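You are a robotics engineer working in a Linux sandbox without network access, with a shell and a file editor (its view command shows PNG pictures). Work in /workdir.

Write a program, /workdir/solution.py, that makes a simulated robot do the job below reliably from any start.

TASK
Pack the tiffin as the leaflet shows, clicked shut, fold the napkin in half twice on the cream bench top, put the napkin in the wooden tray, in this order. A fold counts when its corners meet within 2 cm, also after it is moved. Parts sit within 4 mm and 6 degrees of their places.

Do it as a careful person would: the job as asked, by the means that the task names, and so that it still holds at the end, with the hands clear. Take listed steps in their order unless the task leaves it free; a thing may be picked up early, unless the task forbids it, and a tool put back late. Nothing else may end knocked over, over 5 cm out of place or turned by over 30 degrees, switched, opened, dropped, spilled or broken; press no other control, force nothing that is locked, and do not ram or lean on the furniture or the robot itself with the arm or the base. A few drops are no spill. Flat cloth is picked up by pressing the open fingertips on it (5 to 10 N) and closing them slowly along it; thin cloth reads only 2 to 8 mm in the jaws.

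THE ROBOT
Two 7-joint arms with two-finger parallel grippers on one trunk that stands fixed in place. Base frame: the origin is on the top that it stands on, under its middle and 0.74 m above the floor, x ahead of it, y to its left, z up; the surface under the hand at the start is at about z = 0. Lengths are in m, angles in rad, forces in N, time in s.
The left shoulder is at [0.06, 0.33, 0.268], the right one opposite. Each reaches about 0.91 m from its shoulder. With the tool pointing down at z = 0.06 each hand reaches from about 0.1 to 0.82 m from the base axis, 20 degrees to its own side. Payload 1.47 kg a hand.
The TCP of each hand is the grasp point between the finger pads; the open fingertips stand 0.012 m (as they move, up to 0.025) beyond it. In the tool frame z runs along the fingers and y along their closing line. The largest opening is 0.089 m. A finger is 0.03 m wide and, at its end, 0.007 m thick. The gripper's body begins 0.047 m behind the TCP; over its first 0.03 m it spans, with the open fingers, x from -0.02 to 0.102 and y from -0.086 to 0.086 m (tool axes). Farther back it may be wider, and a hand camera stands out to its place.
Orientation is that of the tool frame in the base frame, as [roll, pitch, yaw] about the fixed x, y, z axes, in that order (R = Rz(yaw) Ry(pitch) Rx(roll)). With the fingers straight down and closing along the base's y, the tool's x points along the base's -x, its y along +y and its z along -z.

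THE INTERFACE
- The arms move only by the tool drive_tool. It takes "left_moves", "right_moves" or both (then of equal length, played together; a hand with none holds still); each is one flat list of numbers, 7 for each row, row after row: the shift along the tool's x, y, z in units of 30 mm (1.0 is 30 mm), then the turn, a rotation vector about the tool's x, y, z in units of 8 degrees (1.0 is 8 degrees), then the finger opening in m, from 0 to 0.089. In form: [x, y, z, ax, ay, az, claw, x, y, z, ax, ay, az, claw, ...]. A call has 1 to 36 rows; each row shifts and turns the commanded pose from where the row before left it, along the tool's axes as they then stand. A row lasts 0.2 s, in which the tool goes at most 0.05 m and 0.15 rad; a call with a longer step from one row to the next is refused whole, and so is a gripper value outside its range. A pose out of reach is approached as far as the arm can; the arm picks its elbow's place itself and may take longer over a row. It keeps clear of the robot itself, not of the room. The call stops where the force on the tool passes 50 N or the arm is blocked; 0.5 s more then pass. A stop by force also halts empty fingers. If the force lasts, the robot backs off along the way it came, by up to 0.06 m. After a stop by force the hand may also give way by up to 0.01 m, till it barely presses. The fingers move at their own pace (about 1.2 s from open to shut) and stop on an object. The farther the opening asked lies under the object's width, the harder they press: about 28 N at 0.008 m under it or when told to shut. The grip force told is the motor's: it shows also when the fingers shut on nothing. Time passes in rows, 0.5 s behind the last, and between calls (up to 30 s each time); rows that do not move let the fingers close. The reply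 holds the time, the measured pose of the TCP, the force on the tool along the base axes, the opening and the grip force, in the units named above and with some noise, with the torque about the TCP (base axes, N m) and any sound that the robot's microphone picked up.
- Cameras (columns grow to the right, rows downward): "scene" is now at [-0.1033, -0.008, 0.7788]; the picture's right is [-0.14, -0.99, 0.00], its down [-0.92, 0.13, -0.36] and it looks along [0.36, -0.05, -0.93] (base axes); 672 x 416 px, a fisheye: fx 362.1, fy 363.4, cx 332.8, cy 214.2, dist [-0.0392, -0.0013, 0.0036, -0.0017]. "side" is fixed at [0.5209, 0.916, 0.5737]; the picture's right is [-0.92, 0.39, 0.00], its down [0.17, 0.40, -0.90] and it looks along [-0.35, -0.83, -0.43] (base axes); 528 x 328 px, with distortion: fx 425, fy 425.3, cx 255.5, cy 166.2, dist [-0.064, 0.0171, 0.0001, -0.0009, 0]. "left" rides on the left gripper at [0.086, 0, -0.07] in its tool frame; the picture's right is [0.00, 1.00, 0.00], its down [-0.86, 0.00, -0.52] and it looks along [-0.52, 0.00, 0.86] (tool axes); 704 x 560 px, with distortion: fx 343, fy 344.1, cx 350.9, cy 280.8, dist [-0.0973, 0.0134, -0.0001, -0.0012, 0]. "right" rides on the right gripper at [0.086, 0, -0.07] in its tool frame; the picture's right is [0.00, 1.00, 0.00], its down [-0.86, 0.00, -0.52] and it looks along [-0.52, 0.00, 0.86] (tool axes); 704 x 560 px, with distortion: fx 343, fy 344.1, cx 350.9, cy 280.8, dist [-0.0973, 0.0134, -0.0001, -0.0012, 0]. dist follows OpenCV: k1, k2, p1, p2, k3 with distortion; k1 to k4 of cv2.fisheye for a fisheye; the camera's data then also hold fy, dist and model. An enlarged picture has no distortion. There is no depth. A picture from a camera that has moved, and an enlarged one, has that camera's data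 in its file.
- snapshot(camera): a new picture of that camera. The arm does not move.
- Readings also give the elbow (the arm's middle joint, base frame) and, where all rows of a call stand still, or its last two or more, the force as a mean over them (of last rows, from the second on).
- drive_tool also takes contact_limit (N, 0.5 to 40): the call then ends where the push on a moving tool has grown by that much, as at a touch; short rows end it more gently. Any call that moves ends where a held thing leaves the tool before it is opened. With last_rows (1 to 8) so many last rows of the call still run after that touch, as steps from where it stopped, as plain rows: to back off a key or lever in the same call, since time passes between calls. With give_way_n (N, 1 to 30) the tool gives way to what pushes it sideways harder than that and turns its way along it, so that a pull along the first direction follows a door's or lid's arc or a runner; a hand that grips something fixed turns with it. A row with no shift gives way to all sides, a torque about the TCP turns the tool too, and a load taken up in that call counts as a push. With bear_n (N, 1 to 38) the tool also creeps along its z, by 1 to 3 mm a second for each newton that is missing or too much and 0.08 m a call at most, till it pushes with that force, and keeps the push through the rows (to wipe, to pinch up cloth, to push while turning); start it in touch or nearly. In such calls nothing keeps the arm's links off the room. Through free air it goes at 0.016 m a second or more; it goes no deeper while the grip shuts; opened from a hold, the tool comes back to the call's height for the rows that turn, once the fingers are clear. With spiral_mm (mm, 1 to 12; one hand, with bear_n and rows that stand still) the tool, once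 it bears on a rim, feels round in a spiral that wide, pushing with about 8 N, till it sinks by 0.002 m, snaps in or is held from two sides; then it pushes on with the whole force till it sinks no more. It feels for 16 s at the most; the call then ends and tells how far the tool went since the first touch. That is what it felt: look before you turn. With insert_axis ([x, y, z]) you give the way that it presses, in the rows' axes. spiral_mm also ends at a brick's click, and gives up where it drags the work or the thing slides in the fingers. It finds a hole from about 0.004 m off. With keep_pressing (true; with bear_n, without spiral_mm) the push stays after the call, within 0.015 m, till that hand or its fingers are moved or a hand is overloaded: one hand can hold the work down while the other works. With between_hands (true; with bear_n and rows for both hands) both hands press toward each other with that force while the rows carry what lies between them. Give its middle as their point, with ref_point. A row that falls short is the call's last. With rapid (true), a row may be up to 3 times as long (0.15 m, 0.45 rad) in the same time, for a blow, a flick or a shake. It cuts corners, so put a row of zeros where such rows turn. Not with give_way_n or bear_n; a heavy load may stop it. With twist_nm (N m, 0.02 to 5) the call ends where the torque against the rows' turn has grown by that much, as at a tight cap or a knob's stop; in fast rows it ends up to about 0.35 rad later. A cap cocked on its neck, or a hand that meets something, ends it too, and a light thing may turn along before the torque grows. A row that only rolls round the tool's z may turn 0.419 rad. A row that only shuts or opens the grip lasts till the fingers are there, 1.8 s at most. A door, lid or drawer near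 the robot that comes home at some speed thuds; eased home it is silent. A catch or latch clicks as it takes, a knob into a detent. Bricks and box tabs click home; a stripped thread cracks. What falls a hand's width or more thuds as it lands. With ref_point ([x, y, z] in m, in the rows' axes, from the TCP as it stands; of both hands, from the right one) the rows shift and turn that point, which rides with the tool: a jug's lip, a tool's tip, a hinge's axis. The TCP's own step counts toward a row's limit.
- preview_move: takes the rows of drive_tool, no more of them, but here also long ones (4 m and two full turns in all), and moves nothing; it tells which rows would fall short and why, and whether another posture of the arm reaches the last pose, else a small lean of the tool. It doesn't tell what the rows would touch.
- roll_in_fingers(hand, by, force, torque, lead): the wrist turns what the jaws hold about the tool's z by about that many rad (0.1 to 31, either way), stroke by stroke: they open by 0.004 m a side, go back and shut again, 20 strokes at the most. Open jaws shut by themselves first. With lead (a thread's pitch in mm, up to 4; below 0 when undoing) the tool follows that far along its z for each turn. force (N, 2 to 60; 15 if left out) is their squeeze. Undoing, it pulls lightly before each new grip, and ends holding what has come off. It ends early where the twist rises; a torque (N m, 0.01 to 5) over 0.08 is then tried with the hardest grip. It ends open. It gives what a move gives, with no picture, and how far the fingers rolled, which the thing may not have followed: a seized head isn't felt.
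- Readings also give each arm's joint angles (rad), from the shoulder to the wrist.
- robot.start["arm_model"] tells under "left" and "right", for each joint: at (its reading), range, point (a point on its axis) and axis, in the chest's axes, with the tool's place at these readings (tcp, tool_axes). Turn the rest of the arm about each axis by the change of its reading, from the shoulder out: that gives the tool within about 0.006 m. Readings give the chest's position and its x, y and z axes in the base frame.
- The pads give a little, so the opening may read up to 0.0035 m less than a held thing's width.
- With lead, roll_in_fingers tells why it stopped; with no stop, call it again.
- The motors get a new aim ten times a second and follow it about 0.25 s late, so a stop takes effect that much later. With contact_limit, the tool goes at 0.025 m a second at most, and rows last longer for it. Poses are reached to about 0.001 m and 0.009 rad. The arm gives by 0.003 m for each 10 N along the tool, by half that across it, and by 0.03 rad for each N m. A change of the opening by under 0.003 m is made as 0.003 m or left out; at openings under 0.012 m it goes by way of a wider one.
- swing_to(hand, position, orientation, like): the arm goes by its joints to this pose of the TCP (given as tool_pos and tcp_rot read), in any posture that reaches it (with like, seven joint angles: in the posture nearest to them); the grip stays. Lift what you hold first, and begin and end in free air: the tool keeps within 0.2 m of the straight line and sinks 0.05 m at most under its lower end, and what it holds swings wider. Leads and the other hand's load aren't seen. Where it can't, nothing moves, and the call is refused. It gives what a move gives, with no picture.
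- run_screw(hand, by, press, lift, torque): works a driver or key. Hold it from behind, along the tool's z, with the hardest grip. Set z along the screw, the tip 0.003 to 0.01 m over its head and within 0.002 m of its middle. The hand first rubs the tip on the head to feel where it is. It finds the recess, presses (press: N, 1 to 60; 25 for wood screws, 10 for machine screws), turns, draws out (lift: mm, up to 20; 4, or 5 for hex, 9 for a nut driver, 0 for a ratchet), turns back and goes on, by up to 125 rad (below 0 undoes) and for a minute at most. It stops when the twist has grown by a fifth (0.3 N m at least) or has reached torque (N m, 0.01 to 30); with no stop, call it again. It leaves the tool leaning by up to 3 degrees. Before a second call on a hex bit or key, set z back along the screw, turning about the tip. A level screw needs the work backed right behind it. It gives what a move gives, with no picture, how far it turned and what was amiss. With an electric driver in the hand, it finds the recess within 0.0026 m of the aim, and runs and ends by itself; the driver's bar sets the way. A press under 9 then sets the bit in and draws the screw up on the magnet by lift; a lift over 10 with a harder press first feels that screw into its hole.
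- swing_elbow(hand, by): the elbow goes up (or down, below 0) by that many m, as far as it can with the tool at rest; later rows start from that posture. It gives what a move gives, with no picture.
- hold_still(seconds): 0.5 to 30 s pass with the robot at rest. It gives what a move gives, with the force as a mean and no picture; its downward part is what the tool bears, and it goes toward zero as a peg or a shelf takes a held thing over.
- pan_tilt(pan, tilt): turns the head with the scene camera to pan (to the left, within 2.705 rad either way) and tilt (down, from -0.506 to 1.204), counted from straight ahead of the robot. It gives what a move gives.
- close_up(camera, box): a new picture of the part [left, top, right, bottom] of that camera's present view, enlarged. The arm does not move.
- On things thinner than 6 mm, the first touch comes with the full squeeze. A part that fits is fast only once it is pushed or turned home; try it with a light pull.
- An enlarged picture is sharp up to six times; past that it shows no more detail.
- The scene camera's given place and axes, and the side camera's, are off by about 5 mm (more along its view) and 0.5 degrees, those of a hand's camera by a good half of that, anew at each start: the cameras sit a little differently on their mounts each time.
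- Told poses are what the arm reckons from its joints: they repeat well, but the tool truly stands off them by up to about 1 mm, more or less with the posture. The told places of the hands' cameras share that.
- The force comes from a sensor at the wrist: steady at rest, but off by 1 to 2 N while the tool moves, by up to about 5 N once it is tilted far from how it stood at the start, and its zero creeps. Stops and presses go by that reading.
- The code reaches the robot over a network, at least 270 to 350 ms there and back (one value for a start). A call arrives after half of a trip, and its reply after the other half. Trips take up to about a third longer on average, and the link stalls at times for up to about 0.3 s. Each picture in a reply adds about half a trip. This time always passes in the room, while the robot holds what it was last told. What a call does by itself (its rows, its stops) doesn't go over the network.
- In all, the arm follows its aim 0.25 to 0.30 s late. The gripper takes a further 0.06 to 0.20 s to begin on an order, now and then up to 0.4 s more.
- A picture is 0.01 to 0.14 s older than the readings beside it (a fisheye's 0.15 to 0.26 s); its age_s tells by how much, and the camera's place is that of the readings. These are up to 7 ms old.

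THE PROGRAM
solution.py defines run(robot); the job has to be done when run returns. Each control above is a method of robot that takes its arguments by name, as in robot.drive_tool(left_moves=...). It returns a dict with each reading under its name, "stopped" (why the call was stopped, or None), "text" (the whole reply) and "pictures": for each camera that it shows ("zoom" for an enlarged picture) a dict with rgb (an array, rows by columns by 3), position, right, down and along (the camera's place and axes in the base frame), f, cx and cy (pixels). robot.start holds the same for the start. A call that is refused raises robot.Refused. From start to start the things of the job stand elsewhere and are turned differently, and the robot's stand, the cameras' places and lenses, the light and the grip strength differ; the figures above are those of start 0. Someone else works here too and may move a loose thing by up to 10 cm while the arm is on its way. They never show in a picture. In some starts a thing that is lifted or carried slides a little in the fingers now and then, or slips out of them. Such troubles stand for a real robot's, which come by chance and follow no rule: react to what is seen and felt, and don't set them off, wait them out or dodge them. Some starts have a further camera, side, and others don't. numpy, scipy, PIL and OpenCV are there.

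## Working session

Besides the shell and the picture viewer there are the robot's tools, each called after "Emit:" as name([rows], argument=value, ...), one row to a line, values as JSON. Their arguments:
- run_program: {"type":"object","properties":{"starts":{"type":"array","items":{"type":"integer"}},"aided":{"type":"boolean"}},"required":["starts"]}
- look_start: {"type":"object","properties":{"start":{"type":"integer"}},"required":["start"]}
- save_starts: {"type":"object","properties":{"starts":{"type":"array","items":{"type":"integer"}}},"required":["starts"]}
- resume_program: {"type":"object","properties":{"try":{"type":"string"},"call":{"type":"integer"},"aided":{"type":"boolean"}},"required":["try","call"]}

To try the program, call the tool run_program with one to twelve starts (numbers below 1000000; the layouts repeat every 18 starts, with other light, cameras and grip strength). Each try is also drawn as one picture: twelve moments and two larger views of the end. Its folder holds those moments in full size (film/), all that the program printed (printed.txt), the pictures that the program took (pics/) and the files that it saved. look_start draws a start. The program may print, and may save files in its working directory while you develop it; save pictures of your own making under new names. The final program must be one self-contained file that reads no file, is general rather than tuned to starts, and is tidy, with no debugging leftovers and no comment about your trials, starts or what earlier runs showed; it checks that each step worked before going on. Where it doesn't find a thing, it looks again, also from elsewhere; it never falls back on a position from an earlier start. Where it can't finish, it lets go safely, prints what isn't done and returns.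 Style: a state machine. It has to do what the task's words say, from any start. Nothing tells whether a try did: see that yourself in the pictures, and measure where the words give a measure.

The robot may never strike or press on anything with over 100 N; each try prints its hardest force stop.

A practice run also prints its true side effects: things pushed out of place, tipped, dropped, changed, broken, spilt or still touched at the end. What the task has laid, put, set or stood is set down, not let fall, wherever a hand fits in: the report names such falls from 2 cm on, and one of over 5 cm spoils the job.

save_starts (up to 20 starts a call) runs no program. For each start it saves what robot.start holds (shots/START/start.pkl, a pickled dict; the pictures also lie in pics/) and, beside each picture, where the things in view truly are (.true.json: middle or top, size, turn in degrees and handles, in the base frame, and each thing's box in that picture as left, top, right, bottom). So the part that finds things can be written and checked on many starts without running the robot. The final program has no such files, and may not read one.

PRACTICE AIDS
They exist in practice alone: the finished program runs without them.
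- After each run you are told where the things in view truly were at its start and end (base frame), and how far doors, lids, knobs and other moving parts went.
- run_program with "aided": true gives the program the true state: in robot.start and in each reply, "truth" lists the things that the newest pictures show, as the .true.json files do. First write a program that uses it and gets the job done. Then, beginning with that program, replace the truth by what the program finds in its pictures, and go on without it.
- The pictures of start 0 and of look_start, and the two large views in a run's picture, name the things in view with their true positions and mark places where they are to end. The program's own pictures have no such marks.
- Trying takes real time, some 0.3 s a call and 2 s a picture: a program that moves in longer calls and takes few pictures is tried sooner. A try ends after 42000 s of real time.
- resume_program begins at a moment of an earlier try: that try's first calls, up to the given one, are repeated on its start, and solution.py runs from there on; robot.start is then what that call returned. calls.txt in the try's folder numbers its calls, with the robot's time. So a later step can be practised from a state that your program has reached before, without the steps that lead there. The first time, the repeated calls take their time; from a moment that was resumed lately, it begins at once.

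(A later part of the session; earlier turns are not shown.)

View /workdir/v/a.png

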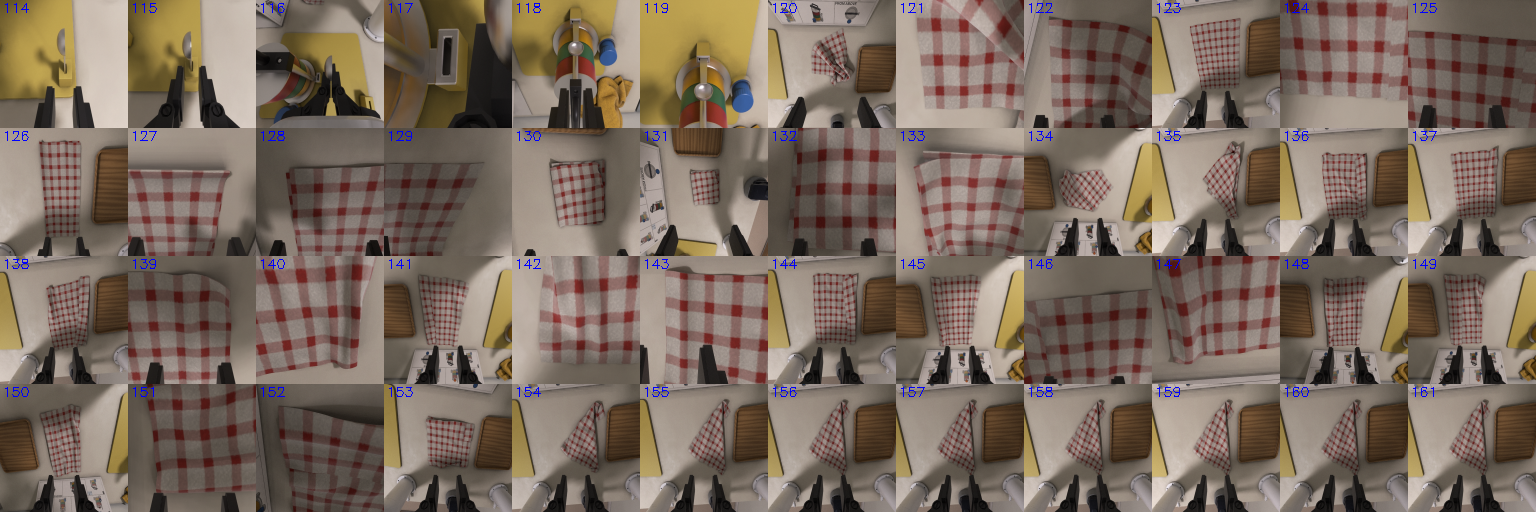

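```bash
cd /workdir && wc -l src/*.py && cat src/60_napkin.py
```

```text
   147 src/10_base.py
   289 src/20_see.py
    70 src/25_shapes.py
   490 src/30_move.py
    60 src/35_eyes.py
   104 src/40_find.py
   251 src/42_things.py
   148 src/45_gingham.py
   265 src/50_scout.py
   541 src/55_pack.py
   502 src/60_napkin.py
   156 src/70_job.py
  3023 total


# ------------------------------------------------------ folding the napkin
# Both hands lift the cloth by a line across it and trail it down onto the bench: near a hem to spread
# it, and in the middle to fold it. A hem's frame lies in its middle, with x across the cloth. A pin is
# the place between the fingertips, with x out toward the hem. Ways are rows of (across, height, roll).

CORNERS = upright((0, -SIDE / 2), 0), upright((0, SIDE / 2), -np.pi / 2)
MIDLINE = upright((SIDE / 4, 0), np.pi / 2)    # of the napkin folded once, from its hem
SIDES = (-1, -1), (1, 1), (1, -1)    # where the hands' cameras may be
HALF, NIP, SPREAD_DEPTH, FOLD_DEPTH = 0.128, 0.032, 0.048, 0.15
STRIP_HALF, STRIP_NIP = 0.054, 0.062
SPLAYS = np.array([(0.2, 0.2), (0.1, 0.3), (0.3, 0.1), (0, 0.4), (0.4, 0), (0.3, 0.3)])
TIP_DEPTH, TIP_NIP = 0.028, 0.042
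HANG = -0.06, 0.3
SPREAD = [HANG, (-0.06, 0.26), (0.215, 0.05)]
FIRST_FOLD = [(-0.02, 0.2), (0.02, 0.15), (-0.125, 0.03), (-0.148, 0.008)]
END_PINCH = -0.0815
FOLD_OVER = [(END_PINCH, 0.015), (END_PINCH + 0.014, 0.04), (-0.025, 0.057), (0.02, 0.057)]
LANDING, TOWARD_HEM = [(0.058, 0.04), (0.0815, 0.012)], 0.001
STROKES, STROKE_ROLL, DRAW_BACK = (0.0415, 0.08), 1 * DEG, 0.06
ALL_ROUND = np.arange(0, 360, 30) * DEG
INTO_TRAY = [((0, -0.025, 0.055), 20 * DEG), ((0.035, 0.02, 0.045), 36 * DEG), ((0.064, 0.06, 0.03), 42 * DEG)]


def pin_on(hem, across, height=0.0, roll=0.0, aside=0.0):
    return hem @ upright(vector(across, aside, height), np.pi) @ turn(Y, roll)


def hem_at(corner, index):
    """The hem that has this as its first or second corner."""
    return raised(corner.pose, -corner.pose[2, 3]) @ inverse(CORNERS[index])


def pin_at(corner, index, depth):
    """Where to pinch the edge that runs off a hem's first or second corner."""
    return pin_on(hem_at(corner, index), depth, aside=(2 * index - 1) * HALF)


def jaws(pin, side, width=0.0, height=0.0, roll=0.0, lag=0.0):
    """The tool pose with the fingertips along the pin's x; with a lag of 1 the inner one is on the pin."""
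    frame = raised(pin, height) @ turn(Y, roll) @ shift(vector(lag * width / 2, 0))
    return by_tips(frame @ pointing(side * np.pi / 2), width)


def eased(arm, pin):
    """The pin leaning toward a far shoulder and away from the other arm's column; level on the bench."""
    point = place_of(pin)
    inward, off = (arm.shoulder - point) * [1, 1, 0], (point - arm.shoulder * [1, -1, 0]) * [1, 1, 0]
    lean = (unit(inward) * np.clip(3 * (norm(inward) - 0.45), 0, 0.6)[..., None]
            + unit(off) * np.clip(3 * (0.24 - norm(off)), 0, 0.25)[..., None])
    return shift(point) @ spin(np.cross(Z, lean) * np.clip(point[..., 2:] / 0.05 - 0.3, 0, 1)) @ turn_of(pin)


def strip_holds(line, along, splays):
    """Each hand's pin and side on the strip: close together and leaning apart, with the cameras outward."""
    return [(pin_on(line, along, aside=end * STRIP_HALF) @ turn(X, end * splay), -end)
            for end, splay in zip((-1, 1), splays)]


def over_strip(line, sense, points, splays, width=0.0, lag=0, roll=0.0):
    """Both arms' ways along the points, which count from the strip's middle in the sense of the fold."""
    poses = [[jaws(*hold, width, height, sense * roll, sense * lag)
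              for hold in strip_holds(line, sense * along, splays)] for along, height in points]
    return [list(way) for way in zip(*poses)]


def chained(*ways):
    return [sum(some, []) for some in zip(*ways)]


def fold_over(line, sense, splays):
    """Both arms' ways through the whole second fold."""
    return chained(over_strip(line, sense, [(END_PINCH, 0.2), (END_PINCH, 0)], splays, STRIP_NIP, 1),
                   over_strip(line, sense, [LANDING[-1], (LANDING[-1][0], 0.05)], splays))


class Folder:
    """Spreads the napkin, folds it and carries it."""

    def __init__(self, mover, eyes):
        self.mover, self.eyes, self.room = mover, eyes, mover.room
        self.middle = self.site = self.sides = self.half = None
        self.hem = self.tops = self.sense = self.quarter = None

    # Looking

    def look_down(self, point, radius, distance, height=0.002):
        arm = self.mover.left if point[1] > 0.08 else self.mover.right
        return Gingham(self.eyes.look_at(arm, point * [1, 1, 0], radius, distance), point, radius, height)

    def inspect(self):
        """Looks for the napkin till it lies in the middle of a picture. Gives that."""
        stations = [blend(self.room.tray, self.room.board, share)[:3, 3] for share in (0.35, 0.7, 0, 1)]
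        for _ in range(7):
            if self.middle is None and stations:
                self.middle = stations.pop(0)
            if self.middle is not None:
                gingham, old = self.look_down(self.middle, 0.27, 0.42), self.middle
                cloth = gingham.cloth()
                self.middle = cloth.mean(0) if len(cloth) > 3000 else None
                if self.middle is not None and norm(self.middle - old) < 0.07:
                    return gingham
        raise Setback('the napkin is not to be seen')

    def sight(self, arm, corner, origin):
        """The corner once more, by the stripes of a square that the hand's camera has below it."""
        middle = apply(corner.pose, (*np.add(origin, 0.03), 0))
        seen = Gingham(self.eyes.close_up(arm.name, middle, 0.06), middle, 0.08).face(corner.pose, corner.hems, origin)
        self.note('sight', round(float(seen.score), 2), mm(apply(inverse(corner.pose) @ seen.pose, (*origin, 0))[:2] - origin))
        if seen.score < 0.25:
            raise Setback('the napkin no longer lies as it did')
        return seen

    def flat_pair(self, gingham):
        """The two corners of a hem, if the napkin lies flat from there to beyond its middle."""
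        for pair in gingham.pairs():
            span = place_of(pair[1].pose - pair[0].pose)
            if abs(norm(span) - SIDE + 0.01) < 0.025:
                scores = [gingham.face(corner.pose, corner.hems, origin).score for corner, origin in zip(pair, MIDWAY)]
                self.note('pair', mm(norm(span)), round(heading(span) / DEG), np.round([c.score for c in pair] + scores, 2))
                if min(scores) > 0.45:
                    return pair
        return None

    def check_strip(self):
        """Sees that the halves lie on each other, and at which end the lower one stands out."""
        gingham = self.look_down(apply(self.hem, SIDE / 4 * X), 0.2, 0.41, 0.003)
        box, size = gingham.box(self.hem)
        self.tops = [gingham.face(box @ shift(-SIDE / 4 * X) @ frame, top.hems)
                     for frame, top in zip(CORNERS, self.tops)]
        first, second = (place_of(top.pose) * [1, 1, 0] for top in self.tops)
        self.hem = upright((first + second) / 2, heading(second - first) - np.pi / 2)
        across, along = np.array([gingham.overhang(self.tops[0]), gingham.overhang(self.tops[1])[::-1]]).T
        width = size[0] - max(across.max(), 0)
        self.note('strip', mm(size), mm(norm(second - first)), 'across', mm(across), 'along', mm(along), np.round([top.score for top in self.tops], 2))
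        if (min(top.score for top in self.tops) < 0.4 or abs(norm(second - first) - SIDE) > 0.012
                or max(*across, *along) > 0.016 or abs(width - SIDE / 2) > 0.012):
            raise Setback('the corners of the first fold do not meet')
        self.sense = -1 if along[1] > along[0] + 0.004 else 1

    def check_quarter(self, height):
        """Sees that all four corners lie together. Gives the points that the napkin covers."""
        gingham = self.look_down(place_of(self.quarter), 0.15, 0.33, height + 0.004)
        box, size = gingham.box(self.quarter)
        index = int(self.sense > 0)
        top = gingham.face(box @ inverse(self.quarter_of(MIDLINE)) @ CORNERS[index], self.tops[index].opposite().hems)
        beyond = gingham.overhang(top)[::2 * index - 1]
        x, y, _ = local(box, gingham.cloth())
        crease = np.sort(np.r_[x[abs(y) < 0.025], [0] * 8])[-8]
        self.quarter = upright(place_of(box) * [1, 1, 0], yaw_of(box)) @ shift((crease - SIDE / 4) * X)
        self.note('quarter', mm(size), 'beyond', mm(beyond), 'top', mm(size - np.maximum(beyond, 0)), round(float(top.score), 2), mm(place_of(self.quarter)[:2]))
        if top.score < 0.2 or beyond.max() > 0.016 or abs(size - np.maximum(beyond, 0) - SIDE / 2).max() > 0.014:
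            raise Setback('the corners of the second fold do not meet')
        return gingham.cloth()

    # Planning

    def over_site(self, site, sides, points, half=HALF):
        """Both arms' ways along the points, so far to either side of the site's middle."""
        splay = np.maximum(HALF - half, 0) / 0.15
        return [[jaws(eased(arm, pin_on(site, *point, aside=end * half) @ turn(X, end * splay)), side)
                 for point in points] for arm, end, side in zip(self.mover.arms, (-1, 1), sides)]

    def over_pins(self, pins, sides, heights):
        return [[jaws(eased(arm, raised(pin, height)), side, NIP) for height in heights]
                for arm, pin, side in zip(self.mover.arms, pins, sides)]

    def roomy_sites(self, outline, yaws, count):
        """Places on the bench at which this outline has room, and how much."""
        x, y, yaw = choices(np.arange(0.14, 0.48, 0.015), self.room.tray[1, 3] + np.arange(0.1, 0.7, 0.015), yaws)
        sites = np.random.default_rng(0).permutation(upright(vector(x, y), yaw))
        sites = sites[self.room.free_top(apply(sites, outline.mean(0))) > 0.075]
        room = np.minimum(self.room.free_top(apply(sites, outline)).min(1), 0.02)
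        best = np.argsort(-room, kind='stable')[:count]
        return sites[best], room[best]

    def best_site(self, sides, points):
        """Where to lay the napkin along these points so that the next fold can follow, and the merit of that."""
        length = -SIDE / 2 if points is FIRST_FOLD else SIDE - SPREAD_DEPTH
        middle = length / 2 * X
        outline = np.vstack([rectangle(middle, half, SIDE / 2, 12)[:, :3] for half in (abs(length) / 2 + 0.012, 0.03)])
        sites, room = self.roomy_sites(outline, np.arange(-160, -30, 10) * DEG, 700)
        after = [(-SIDE / 2, 0.1)] if points is FIRST_FOLD else [(SIDE / 2, 0.008), (SIDE / 2, 0.1)]
        gaps = self.mover.plan_both(self.over_site(sites, sides, [HANG, *points, *after, HANG]), NIP)[0]
        if points is FIRST_FOLD:
            lines = sites @ turn(Z, np.pi) @ MIDLINE
            later = [self.mover.plan_both(fold_over(lines, 1, splays), STRIP_NIP)[0] for splays in SPLAYS]
            gaps = np.minimum(gaps, np.max(later, axis=0))
        awkward = 0.005 * abs(yaw_of(sites) + np.pi / 2) + 0.01 * abs(apply(sites, middle)[:, 1])
        merits = np.where((gaps > 0) & (room > 0), np.minimum(gaps, 0.02) + room + 0.02 - awkward, -1)
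        return sites[merits.argmax()], merits.max()

    def quarter_of(self, line):
        """The frame of the napkin folded over at this line, with x toward the thick crease."""
        return line @ upright(self.sense * SIDE / 4 * X, np.pi * (self.sense > 0))

    def reach_for(self, pins, merits, points, ignore=()):
        """Brings both hands over the best of these pairs of pins. Gives its number, or None if none will do."""
        mover, plans = self.mover, []
        for sides in SIDES:
            site, merit = self.best_site(sides, points)
            gaps = mover.plan_both(self.over_pins(pins, sides, [0]), NIP + 0.006, ignore)[0]
            some = np.argsort(np.where(gaps > 0, -merits - np.minimum(gaps, 0.02), np.inf))[:300]
            ways = chained(self.over_site(site, sides, [HANG]), self.over_pins(pins[:, some], sides, (0.2, 0, 0.2)),
                           self.over_site(site, sides, points[:1], np.minimum(apart(*pins[:, some]) / 2, HALF)),
                           self.over_site(site, sides, points))
            gaps, postures = mover.plan_both(ways, NIP, ignore)
            plans += [(merit + merits[i] + 3 * min(gap, 0.012), i, site, sides, posture)
                      for i, gap, posture in zip(some, gaps, postures) if gap > 0.002 and merit > 0]
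        if not plans:
            return None
        _, best, self.site, self.sides, postures = max(plans, key=lambda plan: plan[0])
        self.note('site', mm(self.site[:2, 3]), round(yaw_of(self.site) / DEG), self.sides)
        self.take_up(self.over_site(self.site, self.sides, [HANG]), postures, NIP)
        self.both(self.over_pins(pins[:, best], self.sides, [0.2, 0.12]))
        return best

    # Moving

    def take_up(self, ways, postures, width):
        """Brings both arms to where their ways begin."""
        mover = self.mover
        mover.rest(mover.left)
        mover.rows({arm: [(arm.aim, width)] * 2 for arm in mover.arms})
        for i in (1, 0):
            mover.travel(mover.arms[i], ways[i][0], postures[i])

    def follow(self, ways, **options):
        """Goes along the ways, also after cloth has slid out of the fingers: the rest of it is still laid down."""
        for _ in range(4):
            with suppress(Slipped):
                return self.mover.drive(ways, **options)
            self.note('slid', [arm.width for arm in ways])
            arm, way = next(iter(ways.items()))
            nearest = min(apart(np.array(way), arm.pose).argmin() + 1, len(way) - 1)
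            ways = {arm: way[nearest:] for arm, way in ways.items()}
        raise Setback('the napkin keeps slipping')

    def both(self, ways, **options):
        return self.follow(dict(zip(self.mover.arms, ways)), **options)

    def pinch(self, holds, width, roll=0.0, lag=0.0):
        """Bears on the cloth at each hand's pin and side, and closes the fingers along it."""
        def closing(arm):
            start = min(arm.width, width)
            widths = [start, start, *np.linspace(start, min(start, 0.012), int(width / 0.004)), 0, 0, 0]
            return [(shift(lag * (some - start) / 2 * holds[arm][0][:3, 0]) @ arm.aim, some) for some in widths]

        mover = self.mover
        above, low = ({arm: [jaws(*hold, width, height, roll, lag)] for arm, hold in holds.items()}
                      for height in (0.034, 0.007))
        mover.drive(above, step=0.018)
        if mover.drive(low, step=0.005, contact_limit=10) and any(apart(arm.pose, *low[arm]) > 0.008 for arm in holds):
            raise Setback('the fingers met something on the way to the napkin')
        mover.rows({arm: [(arm.aim, width)] * 8 for arm in holds}, bear_n=8, keep_pressing=True)
        for _ in range(3):
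            with suppress(Slipped):
                mover.rows({arm: closing(arm) for arm in holds}, bear_n=8)
                break
            self.note('left', [arm.width for arm in holds])
        self.follow({arm: [jaws(*hold, 0, 0.008)] * 3 for arm, hold in holds.items()})
        self.note('w', [arm.width for arm in holds])
        if min(arm.width for arm in holds) < 0.001:
            raise Setback('the fingers closed on no cloth')

    def release(self, arms):
        """Lets the crease drop out of the fingers."""
        self.mover.rows({arm: [(arm.aim, width) for width in (0.012, 0.016, 0.016, 0.016)] for arm in arms})
        self.follow({arm: [backed(arm.aim, 0.035)] for arm in arms}, step=0.008)
        with suppress(FellShort):
            self.follow({arm: [raised(arm.aim, 0.08)] for arm in arms})

    def move_along(self, points, **options):
        return self.both(self.over_site(self.site, self.sides, points, self.half), **options)

    def trail(self, pins, points):
        """Pinches the napkin, draws it taut at the first point and lays it down along the others."""
        arms = self.mover.arms
        self.pinch(dict(zip(arms, zip(pins, self.sides))), NIP)
        self.both(self.over_pins(pins, self.sides, [0.2]), step=0.03)
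        self.half = min(apart(*pins) / 2, HALF - 0.005)
        self.move_along(points[:1], step=0.03)
        self.half = HALF + 0.015
        self.move_along(points[:1], step=0.001, contact_limit=2.5)
        span = norm(np.subtract(*(apply(arm.pose, finger_length(0) * Z) for arm in arms)))
        self.half = min(span / 2 - 0.002, HALF + 0.003)
        self.note('hang', round(span / 2, 4))
        self.move_along(points, step=0.015)
        across, *manner = points[-1]
        across += 0.012 * np.sign(across)
        ways = self.over_site(self.site, self.sides, [(across, *manner)], self.half)
        self.mover.rows({arm: [(arm.aim, 0.012), *[(way[0], NIP)] * 4] for arm, way in zip(arms, ways)})
        self.move_along([(across, 0.1, *manner[1:]), HANG])
        self.middle = apply(self.site, across / 2 * X)

    def let_down(self):
        """Lowers the hands that still hold cloth, and opens them."""
        holding = [arm for arm in self.mover.arms if arm.opening == 0 and not len(arm.load)]
        for height in (0.03, 0.06, 0.12, 0.2):
            ways = {arm: [raised(arm.aim, min(height - arm.aim[2, 3] + finger_length(0), 0))] for arm in holding}
            gaps = [self.mover.plan(arm, [arm.aim, *way], 0, posture=arm.joints)[0][0] for arm, way in ways.items()]
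            if min(gaps, default=0) > 0:
                self.follow(ways, step=0.02)
                break
        for arm in holding:
            self.mover.grip(arm, NIP)

    # The steps

    def draw_clear(self, gingham):
        """Slides the crumpled napkin off whatever it touches. Tells whether there was need to."""
        rim, corners, middle = gingham.rim(0.002), gingham.corners, gingham.cloth().mean(0) * [1, 1, 0]
        yaws, distances = choices(np.arange(0, 360, 20) * DEG, (0, 0.025, 0.04, 0.055))
        steps = shift(towards(yaws) * distances[:, None])
        room = self.room.free_top(apply(steps, rim)).min(1)
        self.note('room', mm(room[0]), mm(max(room)), len(gingham.pairs()))
        if room[0] > 0.012:
            return False
        start = upright(middle, heading(place_of(corners[0].pose) - middle) if corners else 0) @ shift(0.022 * X)
        merits = np.minimum(room, 0.035) - 0.1 * distances
        self.slide(start, steps @ start, merits, 0.085, np.array([90, -90, 70, -70, 110, -110]) * DEG)
        return True

    def by_edges(self, pair, depth, points, origins):
        """Lifts the napkin so far behind two corners and lays it down. Tells whether the hands had room for it."""
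        span = place_of(pair[1].pose - pair[0].pose)
        order = 1 if abs(wrap(heading(span) + 0.3)) < np.pi / 2 else -1
        *leans, inset = choices((0, 0.2, 0.4), (0, 0.2, 0.4), (0, 0.012))
        manners = [shift(vector(0, end * inset)) @ turn(X, end * lean) @ turn(Z, np.pi * (order < 0))
                   for end, lean in zip((-1, 1), leans)]
        pins = np.array([pin_at(corner, i, depth) @ manners[i] for i, corner in enumerate(pair)])[::order]
        best = self.reach_for(pins, -0.03 * sum(leans) - 0.5 * inset, points)
        if best is None:
            return False
        self.note('lean', leans[0][best], leans[1][best], inset[best])
        self.tops = [self.sight(*some) for some in zip(self.mover.arms[::order], pair, origins)]
        self.trail([pin_at(corner, i, depth) @ manners[i][best] for i, corner in enumerate(self.tops)][::order], points)
        self.tops = [top.opposite() if order > 0 else top for top in self.tops]
        return True

    def spread(self, gingham):
        """Hangs the napkin from two points at its edge, a little below two corners if it can, and lays it out."""
        for pair in gingham.pairs():
            if self.by_edges(pair, SPREAD_DEPTH, SPREAD, [(0.016, 0.016)] * 2):
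                return
        self.note('rough')
        dice, points, corners = np.random.default_rng(len(gingham.cloth())), gingham.rim(0.02), gingham.corners
        points = points[self.room.free_top(points, ['tray']) > 0.02]
        if not len(points):
            raise Setback('no edge of the napkin lies free')
        ends = dice.choice(points, (2, 150000))
        across = ends[1] - ends[0]
        keep = (norm(across) > 0.11) & (norm(across) < 0.32) & (abs(wrap(heading(across) + 0.5)) < 2)
        ends, across = ends[:, keep], across[keep]
        twists, leans = dice.uniform([[[-0.7]], [[-0.15]]], [[[0.7]], [[0.45]]], (2, 2, len(across)))
        pins = upright(ends, heading(across) + np.pi / 2 + twists) @ turn(X, leans * [[-1], [1]])
        deep = gingham.at(apply(pins, (SPREAD_DEPTH - 0.012) * X), gingham.mask().astype(np.float32))
        merits = np.minimum(norm(across), 0.25) + (0.02 * deep - 0.01 * twists ** 2 - 0.06 * leans ** 2).sum(0)
        for i, some in enumerate(pins):
            ideals = [pin_at(corner, i, SPREAD_DEPTH) for corner in corners]
            misses = [np.hypot(2 * apart(some, ideal), 0.1 * wrap(yaw_of(some) - yaw_of(ideal))) for ideal in ideals]
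            merits -= np.min([np.full_like(merits, 0.2), *misses], axis=0)
        keep = np.argsort(-merits)[:2500]
        best = self.reach_for(pins[:, keep], merits[keep], SPREAD) if len(keep) else None
        if best is None:
            raise Setback('the hands find no room to take the napkin')
        self.trail(pins[:, keep[best]], SPREAD)

    def first_fold(self, pair):
        """Lifts the napkin by the middles of two edges and lays it down. Tells whether the hands had room for it."""
        if not self.by_edges(pair, FOLD_DEPTH, FIRST_FOLD, MIDWAY):
            return False
        self.hem = self.site @ turn(Z, np.pi)
        return True

    def line_by(self, arm, index):
        """The strip's middle line, by the stripes at one of its ends as this hand sees them."""
        corner = Corner(self.hem @ CORNERS[index], self.tops[index].hems, 1)
        origin = (0.088 if arm is self.mover.left else 0.001), 0.001
        return hem_at(self.sight(arm, corner, origin[::1 - 2 * index]), index) @ MIDLINE

    def second_fold(self):
        """Pinches both layers at the end where the lower one stands out, and lays that end on the other."""
        mover, line, sense = self.mover, self.hem @ MIDLINE, self.sense
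        gaps, postures = mover.plan_both(fold_over(line, sense, SPLAYS.T), STRIP_NIP)
        best = best_of(gaps, np.minimum(gaps, 0.008) - 0.02 * SPLAYS.max(1), 'there is no room for the second fold')
        splays = SPLAYS[best]
        self.note('site', sense, splays, mm(gaps))
        self.take_up(fold_over(line, sense, splays), postures[best], STRIP_NIP)
        self.both(over_strip(line, sense, [(END_PINCH, 0.08)], splays, STRIP_NIP, 1))
        holds = {arm: strip_holds(self.line_by(arm, int(sense < 0)), sense * END_PINCH, splays)[i]
                 for i, arm in enumerate(mover.arms)}
        self.pinch(holds, STRIP_NIP, lag=sense)
        self.both(over_strip(line, sense, FOLD_OVER, splays), step=0.01)
        line = self.line_by(mover.right, int(sense > 0))
        self.both(over_strip(line @ shift(TOWARD_HEM * Y), sense, LANDING, splays), step=0.01)
        mover.rows({arm: [(arm.aim, width) for width in (0.012, 0.02, 0.03, 0.04, 0.04)] for arm in mover.arms})
        self.both([[raised(arm.aim, 0.03)] for arm in mover.arms], step=0.01)
        self.quarter = self.quarter_of(line @ shift(-sense * DRAW_BACK * X))
        self.middle = place_of(self.quarter)
        self.note('laid')
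        self.stroke(line, splays, STROKES[0], DRAW_BACK)
        self.stroke(line, splays, STROKES[1] - DRAW_BACK, 0)
        self.both([[raised(arm.aim, 0.07)] for arm in mover.arms])

    def stroke(self, line, splays, along, back):
        """Draws the napkin back and holds it with one finger of each hand, while the other smooths out the hem."""
        mover, over = self.mover, partial(over_strip, line, self.sense, splays=splays, lag=-1, roll=STROKE_ROLL)
        stages = [(along - some, 0) for some in np.arange(0, back + 0.001, 0.006)]
        stages += [(along - back, width) for width in (0, 0.012, *np.linspace(0.012, OPEN, 20), OPEN)]
        ways = chained(*[over([(at, 0)], width=width) for at, width in stages])
        mover.rows({arm: [(arm.aim, 0)] * 2 for arm in mover.arms})
        self.both(over([(along, 0.035), (along, 0.009)]), step=0.015)
        mover.rows({arm: [(arm.aim, 0)] * 8 for arm in mover.arms}, bear_n=4, keep_pressing=True)
        mover.rows({arm: [(shift(place_of(goal - way[0])) @ arm.aim, width) for goal, (_, width) in zip(way, stages)]
                    for arm, way in zip(mover.arms, ways)}, bear_n=4, keep_pressing=True)
        self.both([[raised(arm.aim, 0.03)] for arm in mover.arms], step=0.015)
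        self.note('stroked')

    def slide(self, start, goals, merits, width, yaws):
        """Presses on the napkin and slides it to the best of these places, turning it where there is most room."""
        mover, stops = self.mover, np.linspace(place_of(start), place_of(goals), 6)
        pivots = stops[self.room.free_top(stops).argmax(0), range(len(goals))]
        which, yaws = choices(range(len(goals)), yaws)
        swing = wrap(yaw_of(goals[which]) - yaw_of(start))
        turning = [upright(pivots[which], yaw_of(start) + share * swing) for share in (0, 0.5, 1)]
        frames = [raised(start, 0.1), start, *turning, goals[which], raised(goals[which], 0.1)]
        way = [by_tips(raised(frame, 0.003) @ pointing(yaws), width) for frame in frames]
        choice = mover.choose(way, width, merits[which], favour=0)
        if not choice:
            raise Setback('there is no way to slide the napkin')
        arm, best, posture = choice
        above, down, *onward, _ = (frames[best] for frames in way)
        self.note('slide', arm.name, mm(place_of(goals[which[best]] - start)), round(wrap(yaw_of(goals[which[best]]) - yaw_of(start)) / DEG))
        mover.rest(mover.other(arm))
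        mover.grip(arm, width)
        mover.travel(arm, above, posture)
        mover.go(arm, raised(down, 0.03), raised(down, 0.008), step=0.018)
        mover.rows({arm: [(arm.aim, width)] * 10}, bear_n=4, keep_pressing=True)
        self.middle = place_of(goals[which[best]])
        level = [raised(goal, arm.aim[2, 3] - goal[2, 3]) for goal in onward]
        mover.go(arm, *level, step=0.012, bear_n=4, keep_pressing=True)
        self.note('slid to', mm(place_of(arm.pose - onward[-1])), np.round(arm.force, 1), mm(place_of(goals[which[best]])))
        mover.lift(arm, 0.1)
        return which[best]

    def tip_of(self, quarter):
        """The frame of the folded napkin's closed corner, with x pointing out of it."""
        return quarter @ upright((SIDE / 4, self.sense * SIDE / 4), self.sense * np.pi / 4)

    def to_tray(self, quarter, tray, depth, side, lean, splay):
        """The pin at the closed corner, and the hand's way from there over the rim to the tray's far corner."""
        pin = self.tip_of(quarter) @ shift(-depth * X) @ turn(X, splay)
        way = [jaws(pin, side, TIP_NIP, height, lag=1) for height in (0.1, 0)]
        way += [jaws(shift(out * pin[..., :3, 0]) @ pin, side, 0, height, lean * out / 0.1)
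                for out, height in ((0, 0.008), (0.04, 0.045), (0.1, 0.055))]
        way += [jaws(tray @ upright((x, self.sense * y, z), self.sense * yaw) @ turn(X, splay), side, roll=lean)
                for (x, y, z), yaw in INTO_TRAY]
        return pin, way + [backed(way[-1], 0.035)]

    def face_tray(self):
        """Slides the folded napkin beside the tray, closed corner first. Gives the tray, as seen from there."""
        sides, distances, asides, yaws = choices(np.arange(4) * np.pi / 2, (0.162, 0.177),
                                                 (-0.045, -0.02, 0.005, 0.03), (10, -5))
        trays = self.room.tray @ turn(Z, sides)
        beside = upright(vector(-distances, self.sense * asides), self.sense * yaws * DEG)
        goals = trays @ beside @ inverse(self.tip_of(np.eye(4)))
        outline = rectangle(0 * Z, SIDE / 4, SIDE / 4, 12)[:, :3]
        room = np.minimum(self.room.free_top(apply(goals, outline)).min(1), 0.015)
        start = raised(self.quarter, -self.quarter[2, 3])
        merits = 3 * room - 0.1 * distances - 0.1 * asides + 0.0002 * yaws - 0.05 * apart(goals, start)
        best = self.slide(start, goals, merits, 0.05, ALL_ROUND)
        self.quarter = goals[best]
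        return trays[best]

    def stow(self, tray, depth):
        """Sweeps the closed corner, where all layers meet, into the fingers and trails the napkin into the tray."""
        mover = self.mover
        sides, leans, splays = choices((1, -1), (0.3, 0.15, 0, -0.2), (0, 0.1, -0.1, 0.2, -0.2, 0.3, -0.3))
        pins, way = self.to_tray(self.quarter, tray, depth, sides, leans, splays)
        choice = mover.choose(way, TIP_NIP, 0.05 * leans - 0.4 * abs(splays), clearance=0.004, favour=0)
        if not choice:
            raise Setback('there is no way to the tray')
        arm, best, posture = choice
        self.note('stow', arm.name, sides[best], leans[best], splays[best])
        mover.rest(mover.other(arm))
        mover.grip(arm, TIP_NIP)
        mover.travel(arm, way[0][best], posture)
        self.pinch({arm: (pins[best], sides[best])}, TIP_NIP, 2 * DEG, 1)
        self.note('mid')
        self.middle, self.quarter = place_of(tray), tray
        self.follow({arm: [some[best] for some in way[3:-1]]}, step=0.012)
        self.note('end')
        self.release([arm])

    def centre(self, tray):
        """Slides the napkin to the middle of the tray that it lies in."""
        tray = tray @ turn(Z, np.round(yaw_of(inverse(tray) @ self.quarter) / (np.pi / 2)) * np.pi / 2)
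        start = raised(self.quarter, TRAY_FLOOR - self.quarter[2, 3])
        self.slide(start, raised(tray[None], TRAY_FLOOR), np.zeros(1), 0.05, ALL_ROUND)
        self.quarter = tray
```

```bash
cd /workdir && cat src/70_job.py && cat src/45_gingham.py
```

```text
# ------------------------------------------------------- the state machine

class Job:
    """Each state is a method that is told how often it has failed, checks its work and gives the next state."""

    def __init__(self, robot):
        self.mover = Mover(robot)
        self.eyes = Eyes(self.mover)
        self.scout = Scout(self.mover, self.eyes)
        self.packer = Packer(self.mover, self.eyes, self.scout)
        self.folder = Folder(self.mover, self.eyes)
        self.waiting, self.cloth, self.spreads = list(PARTS), None, 0
        self.to_do = ['packing the tiffin', 'folding the napkin', 'putting the napkin in the tray']
        self.after_setback = {self.check_first_fold: self.first_fold, self.check_second_fold: self.first_fold,
                              self.second_fold: self.check_first_fold, self.stow: self.check_second_fold,
                              self.check_tray: self.first_fold, self.make_room: self.pack}

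    def survey(self, failures):
        self.scout.survey(failures)
        return self.uncover

    def uncover(self, failures):
        """Frees the carrier if the napkin lies on it."""
        for _ in range(5):
            self.scout.find_carrier_again(self.mover.left)
            self.cloth = KDTree(self.folder.inspect().cloth()[:, :2])
            if len(self.scout.covered(self.cloth)) < 3:
                return self.calibrate
            self.packer.move_carrier(self.cloth)
        raise Setback('the napkin stays on the carrier')

    def calibrate(self, failures):
        if failures:
            self.scout.find_carrier_again(self.mover.left)
        for arm, first in zip(self.mover.arms, (-120, -150)):
            self.scout.calibrate(arm, first + 35 * failures + np.array([0, 120, 240]))
        return self.find_parts

    def find_parts(self, failures):
        if SPOON.name not in self.scout.places:
            self.scout.find_spoon()
        self.scout.search(PARTS[-2::-1], turned=0.6 * failures)
        return self.pack

    def pack(self, failures):
        self.packer.pack(self.waiting[0], failures)
        self.note('PACKED', self.waiting[0].name)
        self.waiting.pop(0)
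        if self.waiting:
            return self.park if self.waiting == [SPOON] else self.pack
        self.to_do.pop(0)
        return self.first_fold

    def make_room(self, failures):
        """Moves the carrier, since the hands have found no way to bring the next part to it."""
        part = self.waiting[0]
        if part is SPOON:
            return self.park
        try:
            self.packer.move_carrier(self.cloth, place_of(self.scout.places[part.name]))
        finally:
            self.scout.forget(part)
        self.scout.find_carrier_again(self.mover.left)
        return self.pack

    def park(self, failures):
        """Moves the tiffin to the emptied board, which frees the bench top for the napkin."""
        if failures:
            self.scout.find_carrier_again(self.mover.left)
        self.packer.park()
        return self.pack

    def first_fold(self, failures):
        gingham = self.folder.inspect()
        pair = self.folder.flat_pair(gingham)
        if pair and failures < 2 and self.folder.first_fold(pair):
            return self.check_first_fold
        self.spreads += 1
        if self.spreads > 14:
            raise Setback('the napkin does not come to lie flat')
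        if self.spreads % 3 != 1 or not self.folder.draw_clear(gingham):
            self.folder.spread(gingham)
        return self.first_fold

    def check_first_fold(self, failures):
        self.folder.check_strip()
        return self.second_fold

    def second_fold(self, failures):
        if failures > 1:
            return self.first_fold
        self.folder.second_fold()
        return self.check_second_fold

    def check_second_fold(self, failures):
        self.folder.check_quarter(0)
        return self.stow

    def stow(self, failures):
        self.scout.find_tray(self.mover.right)
        tray = self.folder.face_tray()
        self.folder.check_quarter(0)
        self.folder.stow(tray, TIP_DEPTH + 0.003 * failures)
        return self.check_tray

    def check_tray(self, failures):
        tray = self.mover.room.tray
        for _ in range(3):
            x, y, _ = local(tray, self.folder.check_quarter(TRAY_FLOOR))
            extent = np.quantile(np.maximum(abs(x), abs(y)), 0.995)
            self.note('in tray', mm(extent))
            if extent < TRAY_HALF - TRAY_WALL - 0.008:
                self.to_do.clear()
                return None
            self.folder.centre(tray)
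        raise Setback('the napkin does not lie inside the tray')

    def recover(self, setback):
        """Sets down what the hands hold, opens them and draws them back."""
        with suppress(Setback):
            self.folder.let_down()
        for arm in self.mover.arms:
            with suppress(Setback):
                if len(arm.load) and not isinstance(setback, Slipped):
                    self.packer.put_back(arm)
            with suppress(Setback):
                if len(arm.load) or arm.pose[2, 3] < 0.2:
                    self.packer.let_go(arm)
                    self.packer.clear_off(arm)

    def run(self, state):
        failures, setbacks = {}, 0
        while state:
            self.note('STATE', state.__name__)
            try:
                following = state(failures.get(state, 0))
                state, failures = following, {**failures, state: 0}
            except Setback as setback:
                print(f'{state.__name__}: {setback}')
                self.note('SETBACK', state.__name__, setback)
                self.recover(setback)
                failures[state], setbacks = failures.get(state, 0) + 1, setbacks + 1
                if failures[state] > 9 or setbacks > 45:
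                    break
                state = self.make_room if isinstance(setback, Cramped) else self.after_setback.get(state, state)
        for arm in self.mover.arms:
            with suppress(Setback):
                self.mover.rest(arm)
        print('Not done: ' + ', '.join(self.to_do) if self.to_do else 'Done.')


def run(robot):
    job = Job(robot)
    job.run(job.survey)


# ------------------------------------------------------- seeing the napkin

SIDE = 0.30
PERIOD, STRIPE = 0.0311, 0.0105
FIRST_STRIPE = {'red': 0.0, 'white': 0.0202}
HEMS = list(product(FIRST_STRIPE, repeat=2))
MIDWAY = (0.115, 0.001), (0.001, 0.115)    # squares halfway along the edges that run off a hem's two corners


def disc(size):
    return cv2.getStructuringElement(cv2.MORPH_ELLIPSE, (size, size))


def stripes_in(image, white):
    """1 on narrow bands that are redder than what lies around them, else 0, whatever the shade."""
    red, green, blue = np.moveaxis(np.log(cv2.GaussianBlur(image, (0, 0), 0.7) / white + 0.08), -1, 0)
    redness = np.maximum(red - green - np.maximum(green - blue, 0), -0.05).astype(np.float32)
    ground = cv2.morphologyEx(cv2.GaussianBlur(redness, (0, 0), 1.5), cv2.MORPH_OPEN, disc(19))
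    return np.clip((redness - cv2.blur(np.minimum(ground, 0.06), (9, 9)) - 0.045) / 0.06, 0, 1)


def on_stripe(distance, hem):
    return abs((distance - FIRST_STRIPE[hem] + PERIOD / 2) % PERIOD - PERIOD / 2) < STRIPE / 2


def corner_pattern(x, y, hems, size=0.062, margin=0.034, outside=0.25):
    """The napkin's corner, lying in the quarter of positive x and y: stripes 1, white and bench below 0."""
    near = (x < size) & (y < size) & (x > -margin) & (y > -margin)
    cloth = np.where(on_stripe(x, hems[0]) | on_stripe(y, hems[1]), 1.0, -1.0)
    return near * np.where((x > 0) & (y > 0), cloth, -outside)


@dataclass
class Corner:
    """A corner of the napkin: its hems run along the pose's x and y; hems tells the colour of each."""
    pose: np.ndarray
    hems: tuple
    score: float

    def opposite(self):
        """The corner across the napkin from this one."""
        hems = tuple('red' if hem == 'white' else 'white' for hem in self.hems)
        return Corner(self.pose @ upright((SIDE, SIDE), np.pi), hems, 0)

    def precedes(self, other):
        """Whether the other one can be the next corner along this one's y."""
        x, y, _ = local(self.pose, place_of(other.pose))
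        askew = wrap(yaw_of(other.pose) - yaw_of(self.pose) + np.pi / 2)
        return (self.hems[0] == other.hems[1] and self.hems[1] != other.hems[0]
                and y > 0.1 and np.hypot(x, y) < SIDE + 0.015 and abs(askew) < 1.6)


class Gingham:
    """The napkin's stripes as seen from above."""

    def __init__(self, view, centre, reach, height=0.002):
        self.grid = level_grid(centre - reach, centre + reach, height, 0.0015)
        image, seen = view.flattened(self.grid)
        self.values, self.seen = (stripes_in(image, view.white) * seen).astype(np.float32), seen.astype(np.float32)

    def at(self, points, image=None):
        image = self.values if image is None else image
        return sample(image, (points[..., :2] - self.grid[0, 0, :2]) / 0.0015)

    def mask(self):
        stripes, broad = (cv2.morphologyEx((self.values > 0.5).astype(np.uint8), cv2.MORPH_OPEN, np.ones((size, size)))
                          for size in (2, 4))
        filled = cv2.morphologyEx(stripes & cv2.dilate(broad, disc(15)), cv2.MORPH_CLOSE, disc(21))
        _, labels, stats, _ = cv2.connectedComponentsWithStats(filled)
        return labels == 1 + stats[1:, cv2.CC_STAT_AREA].argmax() if len(stats) > 1 else filled > 0

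    def cloth(self):
        """The points that the napkin covers."""
        return self.grid[self.mask()]

    def rim(self, depth):
        """Points all round the napkin, so far inside its outline."""
        inner = cv2.distanceTransform(self.mask().astype(np.uint8), cv2.DIST_L2, 5) * 0.0015 > depth
        contours = cv2.findContours(inner.astype(np.uint8), cv2.RETR_EXTERNAL, cv2.CHAIN_APPROX_NONE)[0]
        if not contours:
            raise Setback('the napkin is not to be seen')
        pixels = np.vstack(contours)
        return self.grid[pixels[::6, 0, 1], pixels[::6, 0, 0]] * [1, 1, 0]

    def box(self, frame):
        """The smallest rectangle around the napkin, turned about like this frame: its pose and its size."""
        cloth = self.cloth()
        if len(cloth) < 3000:
            raise Setback('the napkin is not to be seen')
        frames = frame @ turn(Z, np.arange(-30, 30.1, 0.5) * DEG)
        ends = np.quantile(apply(inverse(frames), cloth[::3])[..., :2], (0.002, 0.998), axis=1)
        best = (ends[1] - ends[0]).prod(1).argmin()
        middle = apply(frames[best], vector(*ends[:, best].mean(0)))
        return upright((*middle[:2], cloth[0, 2]), yaw_of(frames[best])), ends[1, best] - ends[0, best]

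    def slide(self, frame, own, weights, reach, swing):
        """The pose near this one at which the weighted points gather the most, and that sum."""
        shifts = level_grid((-reach, -reach), (reach * 1.01, reach * 1.01), 0, reach / 3).reshape(-1, 1, 3)
        frames = frame @ turn(Z, np.linspace(-swing, swing, 7))
        scores = self.at(apply(frames, own)[:, None] + shifts) @ weights
        turned, shifted = np.unravel_index(scores.argmax(), scores.shape)
        return shift(shifts[shifted, 0]) @ frames[turned], scores.max()

    def settle(self, frame, hems):
        """The corner that fits best near this pose. Its score is 1 for a flat corner on a bare top."""
        own = level_grid((-0.034, -0.034), (0.062, 0.062), 0, 0.0013).reshape(-1, 3)
        weights, seen = corner_pattern(own[:, 0], own[:, 1], hems), self.at(apply(frame, own), self.seen) > 0.5
        parts = [seen & part for part in (weights == 1, weights == -1, (own[:, :2] < -0.003).any(1))]
        weights = sum(factor * part / max(part.sum(), 600) for factor, part in zip((1, -1, -2), parts))
        frame, score = self.slide(frame, own, weights, 0.003, 4 * DEG)
        return Corner(frame, hems, score)

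    def face(self, frame, hems, origin=(0.001, 0.001), reach=0.014):
        """The top layer's corner near this pose, by a square of its stripes alone; scored by the least flat patch."""
        own = level_grid(origin, np.add(origin, 0.055), 0, 0.0013).reshape(-1, 3)
        signs = corner_pattern(own[:, 0], own[:, 1], hems, size=1)
        own = own - own.mean(0)
        frame = frame @ shift(np.add(origin, 0.0275))
        for reach, swing in ((reach, 12 * DEG), (0.004, 3 * DEG), (0.0015, 1 * DEG)):
            frame = self.slide(frame, own, signs - signs.mean(), reach, swing)[0]
        values, patches = self.at(apply(frame, own)), (own[:, :2] > 0) @ [1, 2]
        score = min(values[(patches == i) & (signs > 0)].mean() - values[(patches == i) & (signs < 0)].mean()
                    for i in range(4))
        return Corner(frame @ shift(-np.add(origin, 0.0275)), hems, score)

    def overhang(self, corner):
        """How far the lower layers stand out beyond the two hems of this corner."""
        x, y, _ = local(corner.pose, self.cloth())
        return np.array([-np.sort(np.r_[one[abs(other - 0.025) < 0.04], [0.05] * 8])[7]
                         for one, other in ((x, y), (y, x))])

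    def pairs(self):
        """The corners that can be the two ends of a hem."""
        return [(first, second) for first, second in product(self.corners, repeat=2) if first.precedes(second)]

    @cached_property
    def corners(self):
        """The corners that lie flat and free, the clearest first."""
        found = [self.settle(frame, hems) for hems in HEMS
                 for _, frame in find_pattern(self.values, self.grid, partial(corner_pattern, hems=hems), 0.088,
                                              np.arange(0, 360, 6) * DEG, count=5)]
        kept = []
        for corner in sorted(found, key=lambda corner: -corner.score):
            if corner.score > 0.65 and all(apart(corner.pose, other.pose) > 0.05 for other in kept):
                kept.append(corner)
        return kept
```

```bash
cd /workdir && cat dev/pics.py | head -80; cat runs/133_start113/printed.txt; ls runs/133_start113 | head; cat dev/job.sh; cat dev/build.sh
```

```text
# pics.py RUN 'regex' offset count [size] : pictures taken from the log line on (offset in pictures)
import sys,re,glob,cv2,numpy as np
def listing(run):
    calls=[l.split() for l in open(f'runs/{run}/calls.txt')]
    return list(zip([float(c[1]) for c in calls if c[-1] in ('snapshot','close_up')][::-1],[p for p in sorted(glob.glob(f'runs/{run}/pics/*.png'),key=lambda p:int(p.split('/')[-1].split('_')[0])) if '/000_' not in p][::-1]))[::-1]
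def after(run,rx,off,n,which=0):
    t=[float(l.split()[0]) for l in open(f'runs/{run}/log.txt') if re.search(rx,l) and l[0].isdigit()][which]; L=listing(run)
    i=next((i for i,(q,_) in enumerate(L) if q>t+0.6),len(L)); return [p for _,p in L[i+off:i+off+n]]
def show(paths,cols,size=250,out='v/a.png'):
    ims=[cv2.resize(cv2.imread(p) if isinstance(p,str) else p,(size,size),interpolation=cv2.INTER_AREA) for p in paths]; ims+=[ims[0]*0]*(-len(ims)%cols)
    cv2.imwrite(out,np.vstack([np.hstack(ims[i:i+cols]) for i in range(0,len(ims),cols)]))
if __name__=='__main__':
    a=sys.argv[3:]; show(sum((after(a[i],a[i+1],int(a[i+2]),int(a[i+3])) for i in range(0,len(a),4)),[]),int(sys.argv[1]),int(sys.argv[2]))
pack: the yellow tin is no longer where it was
pack: the salt pot does not sit in its place
pack: the handle is no longer where it was
check_second_fold: the corners of the second fold do not meet
first_fold: the fingers closed on no cloth
first_fold: the fingers closed on no cloth
first_fold: the napkin does not come to lie flat
first_fold: the napkin does not come to lie flat
first_fold: the napkin does not come to lie flat
first_fold: the napkin does not come to lie flat
first_fold: the napkin does not come to lie flat
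first_fold: the napkin does not come to lie flat
first_fold: the napkin does not come to lie flat
Not done: folding the napkin, putting the napkin in the tray
calls.txt
film
film.png
pics
printed.txt
solution.py
#!/bin/bash
# job.sh ['START: (run, call[, pkl, state])', ...] [extra devfile]
cd /workdir; echo "RESUME = {$1}" > /tmp/e_job.py
dev/build.sh dev/x_common.py dev/x_job.py $2 /tmp/e_job.py; python3 -c "import solution"
#!/bin/bash
cd /workdir; cat src/*.py > dev/lib.py; cat dev/lib.py "$@" > solution.py; python3 -m py_compile solution.py
python3 dev/names.py | head -6
```

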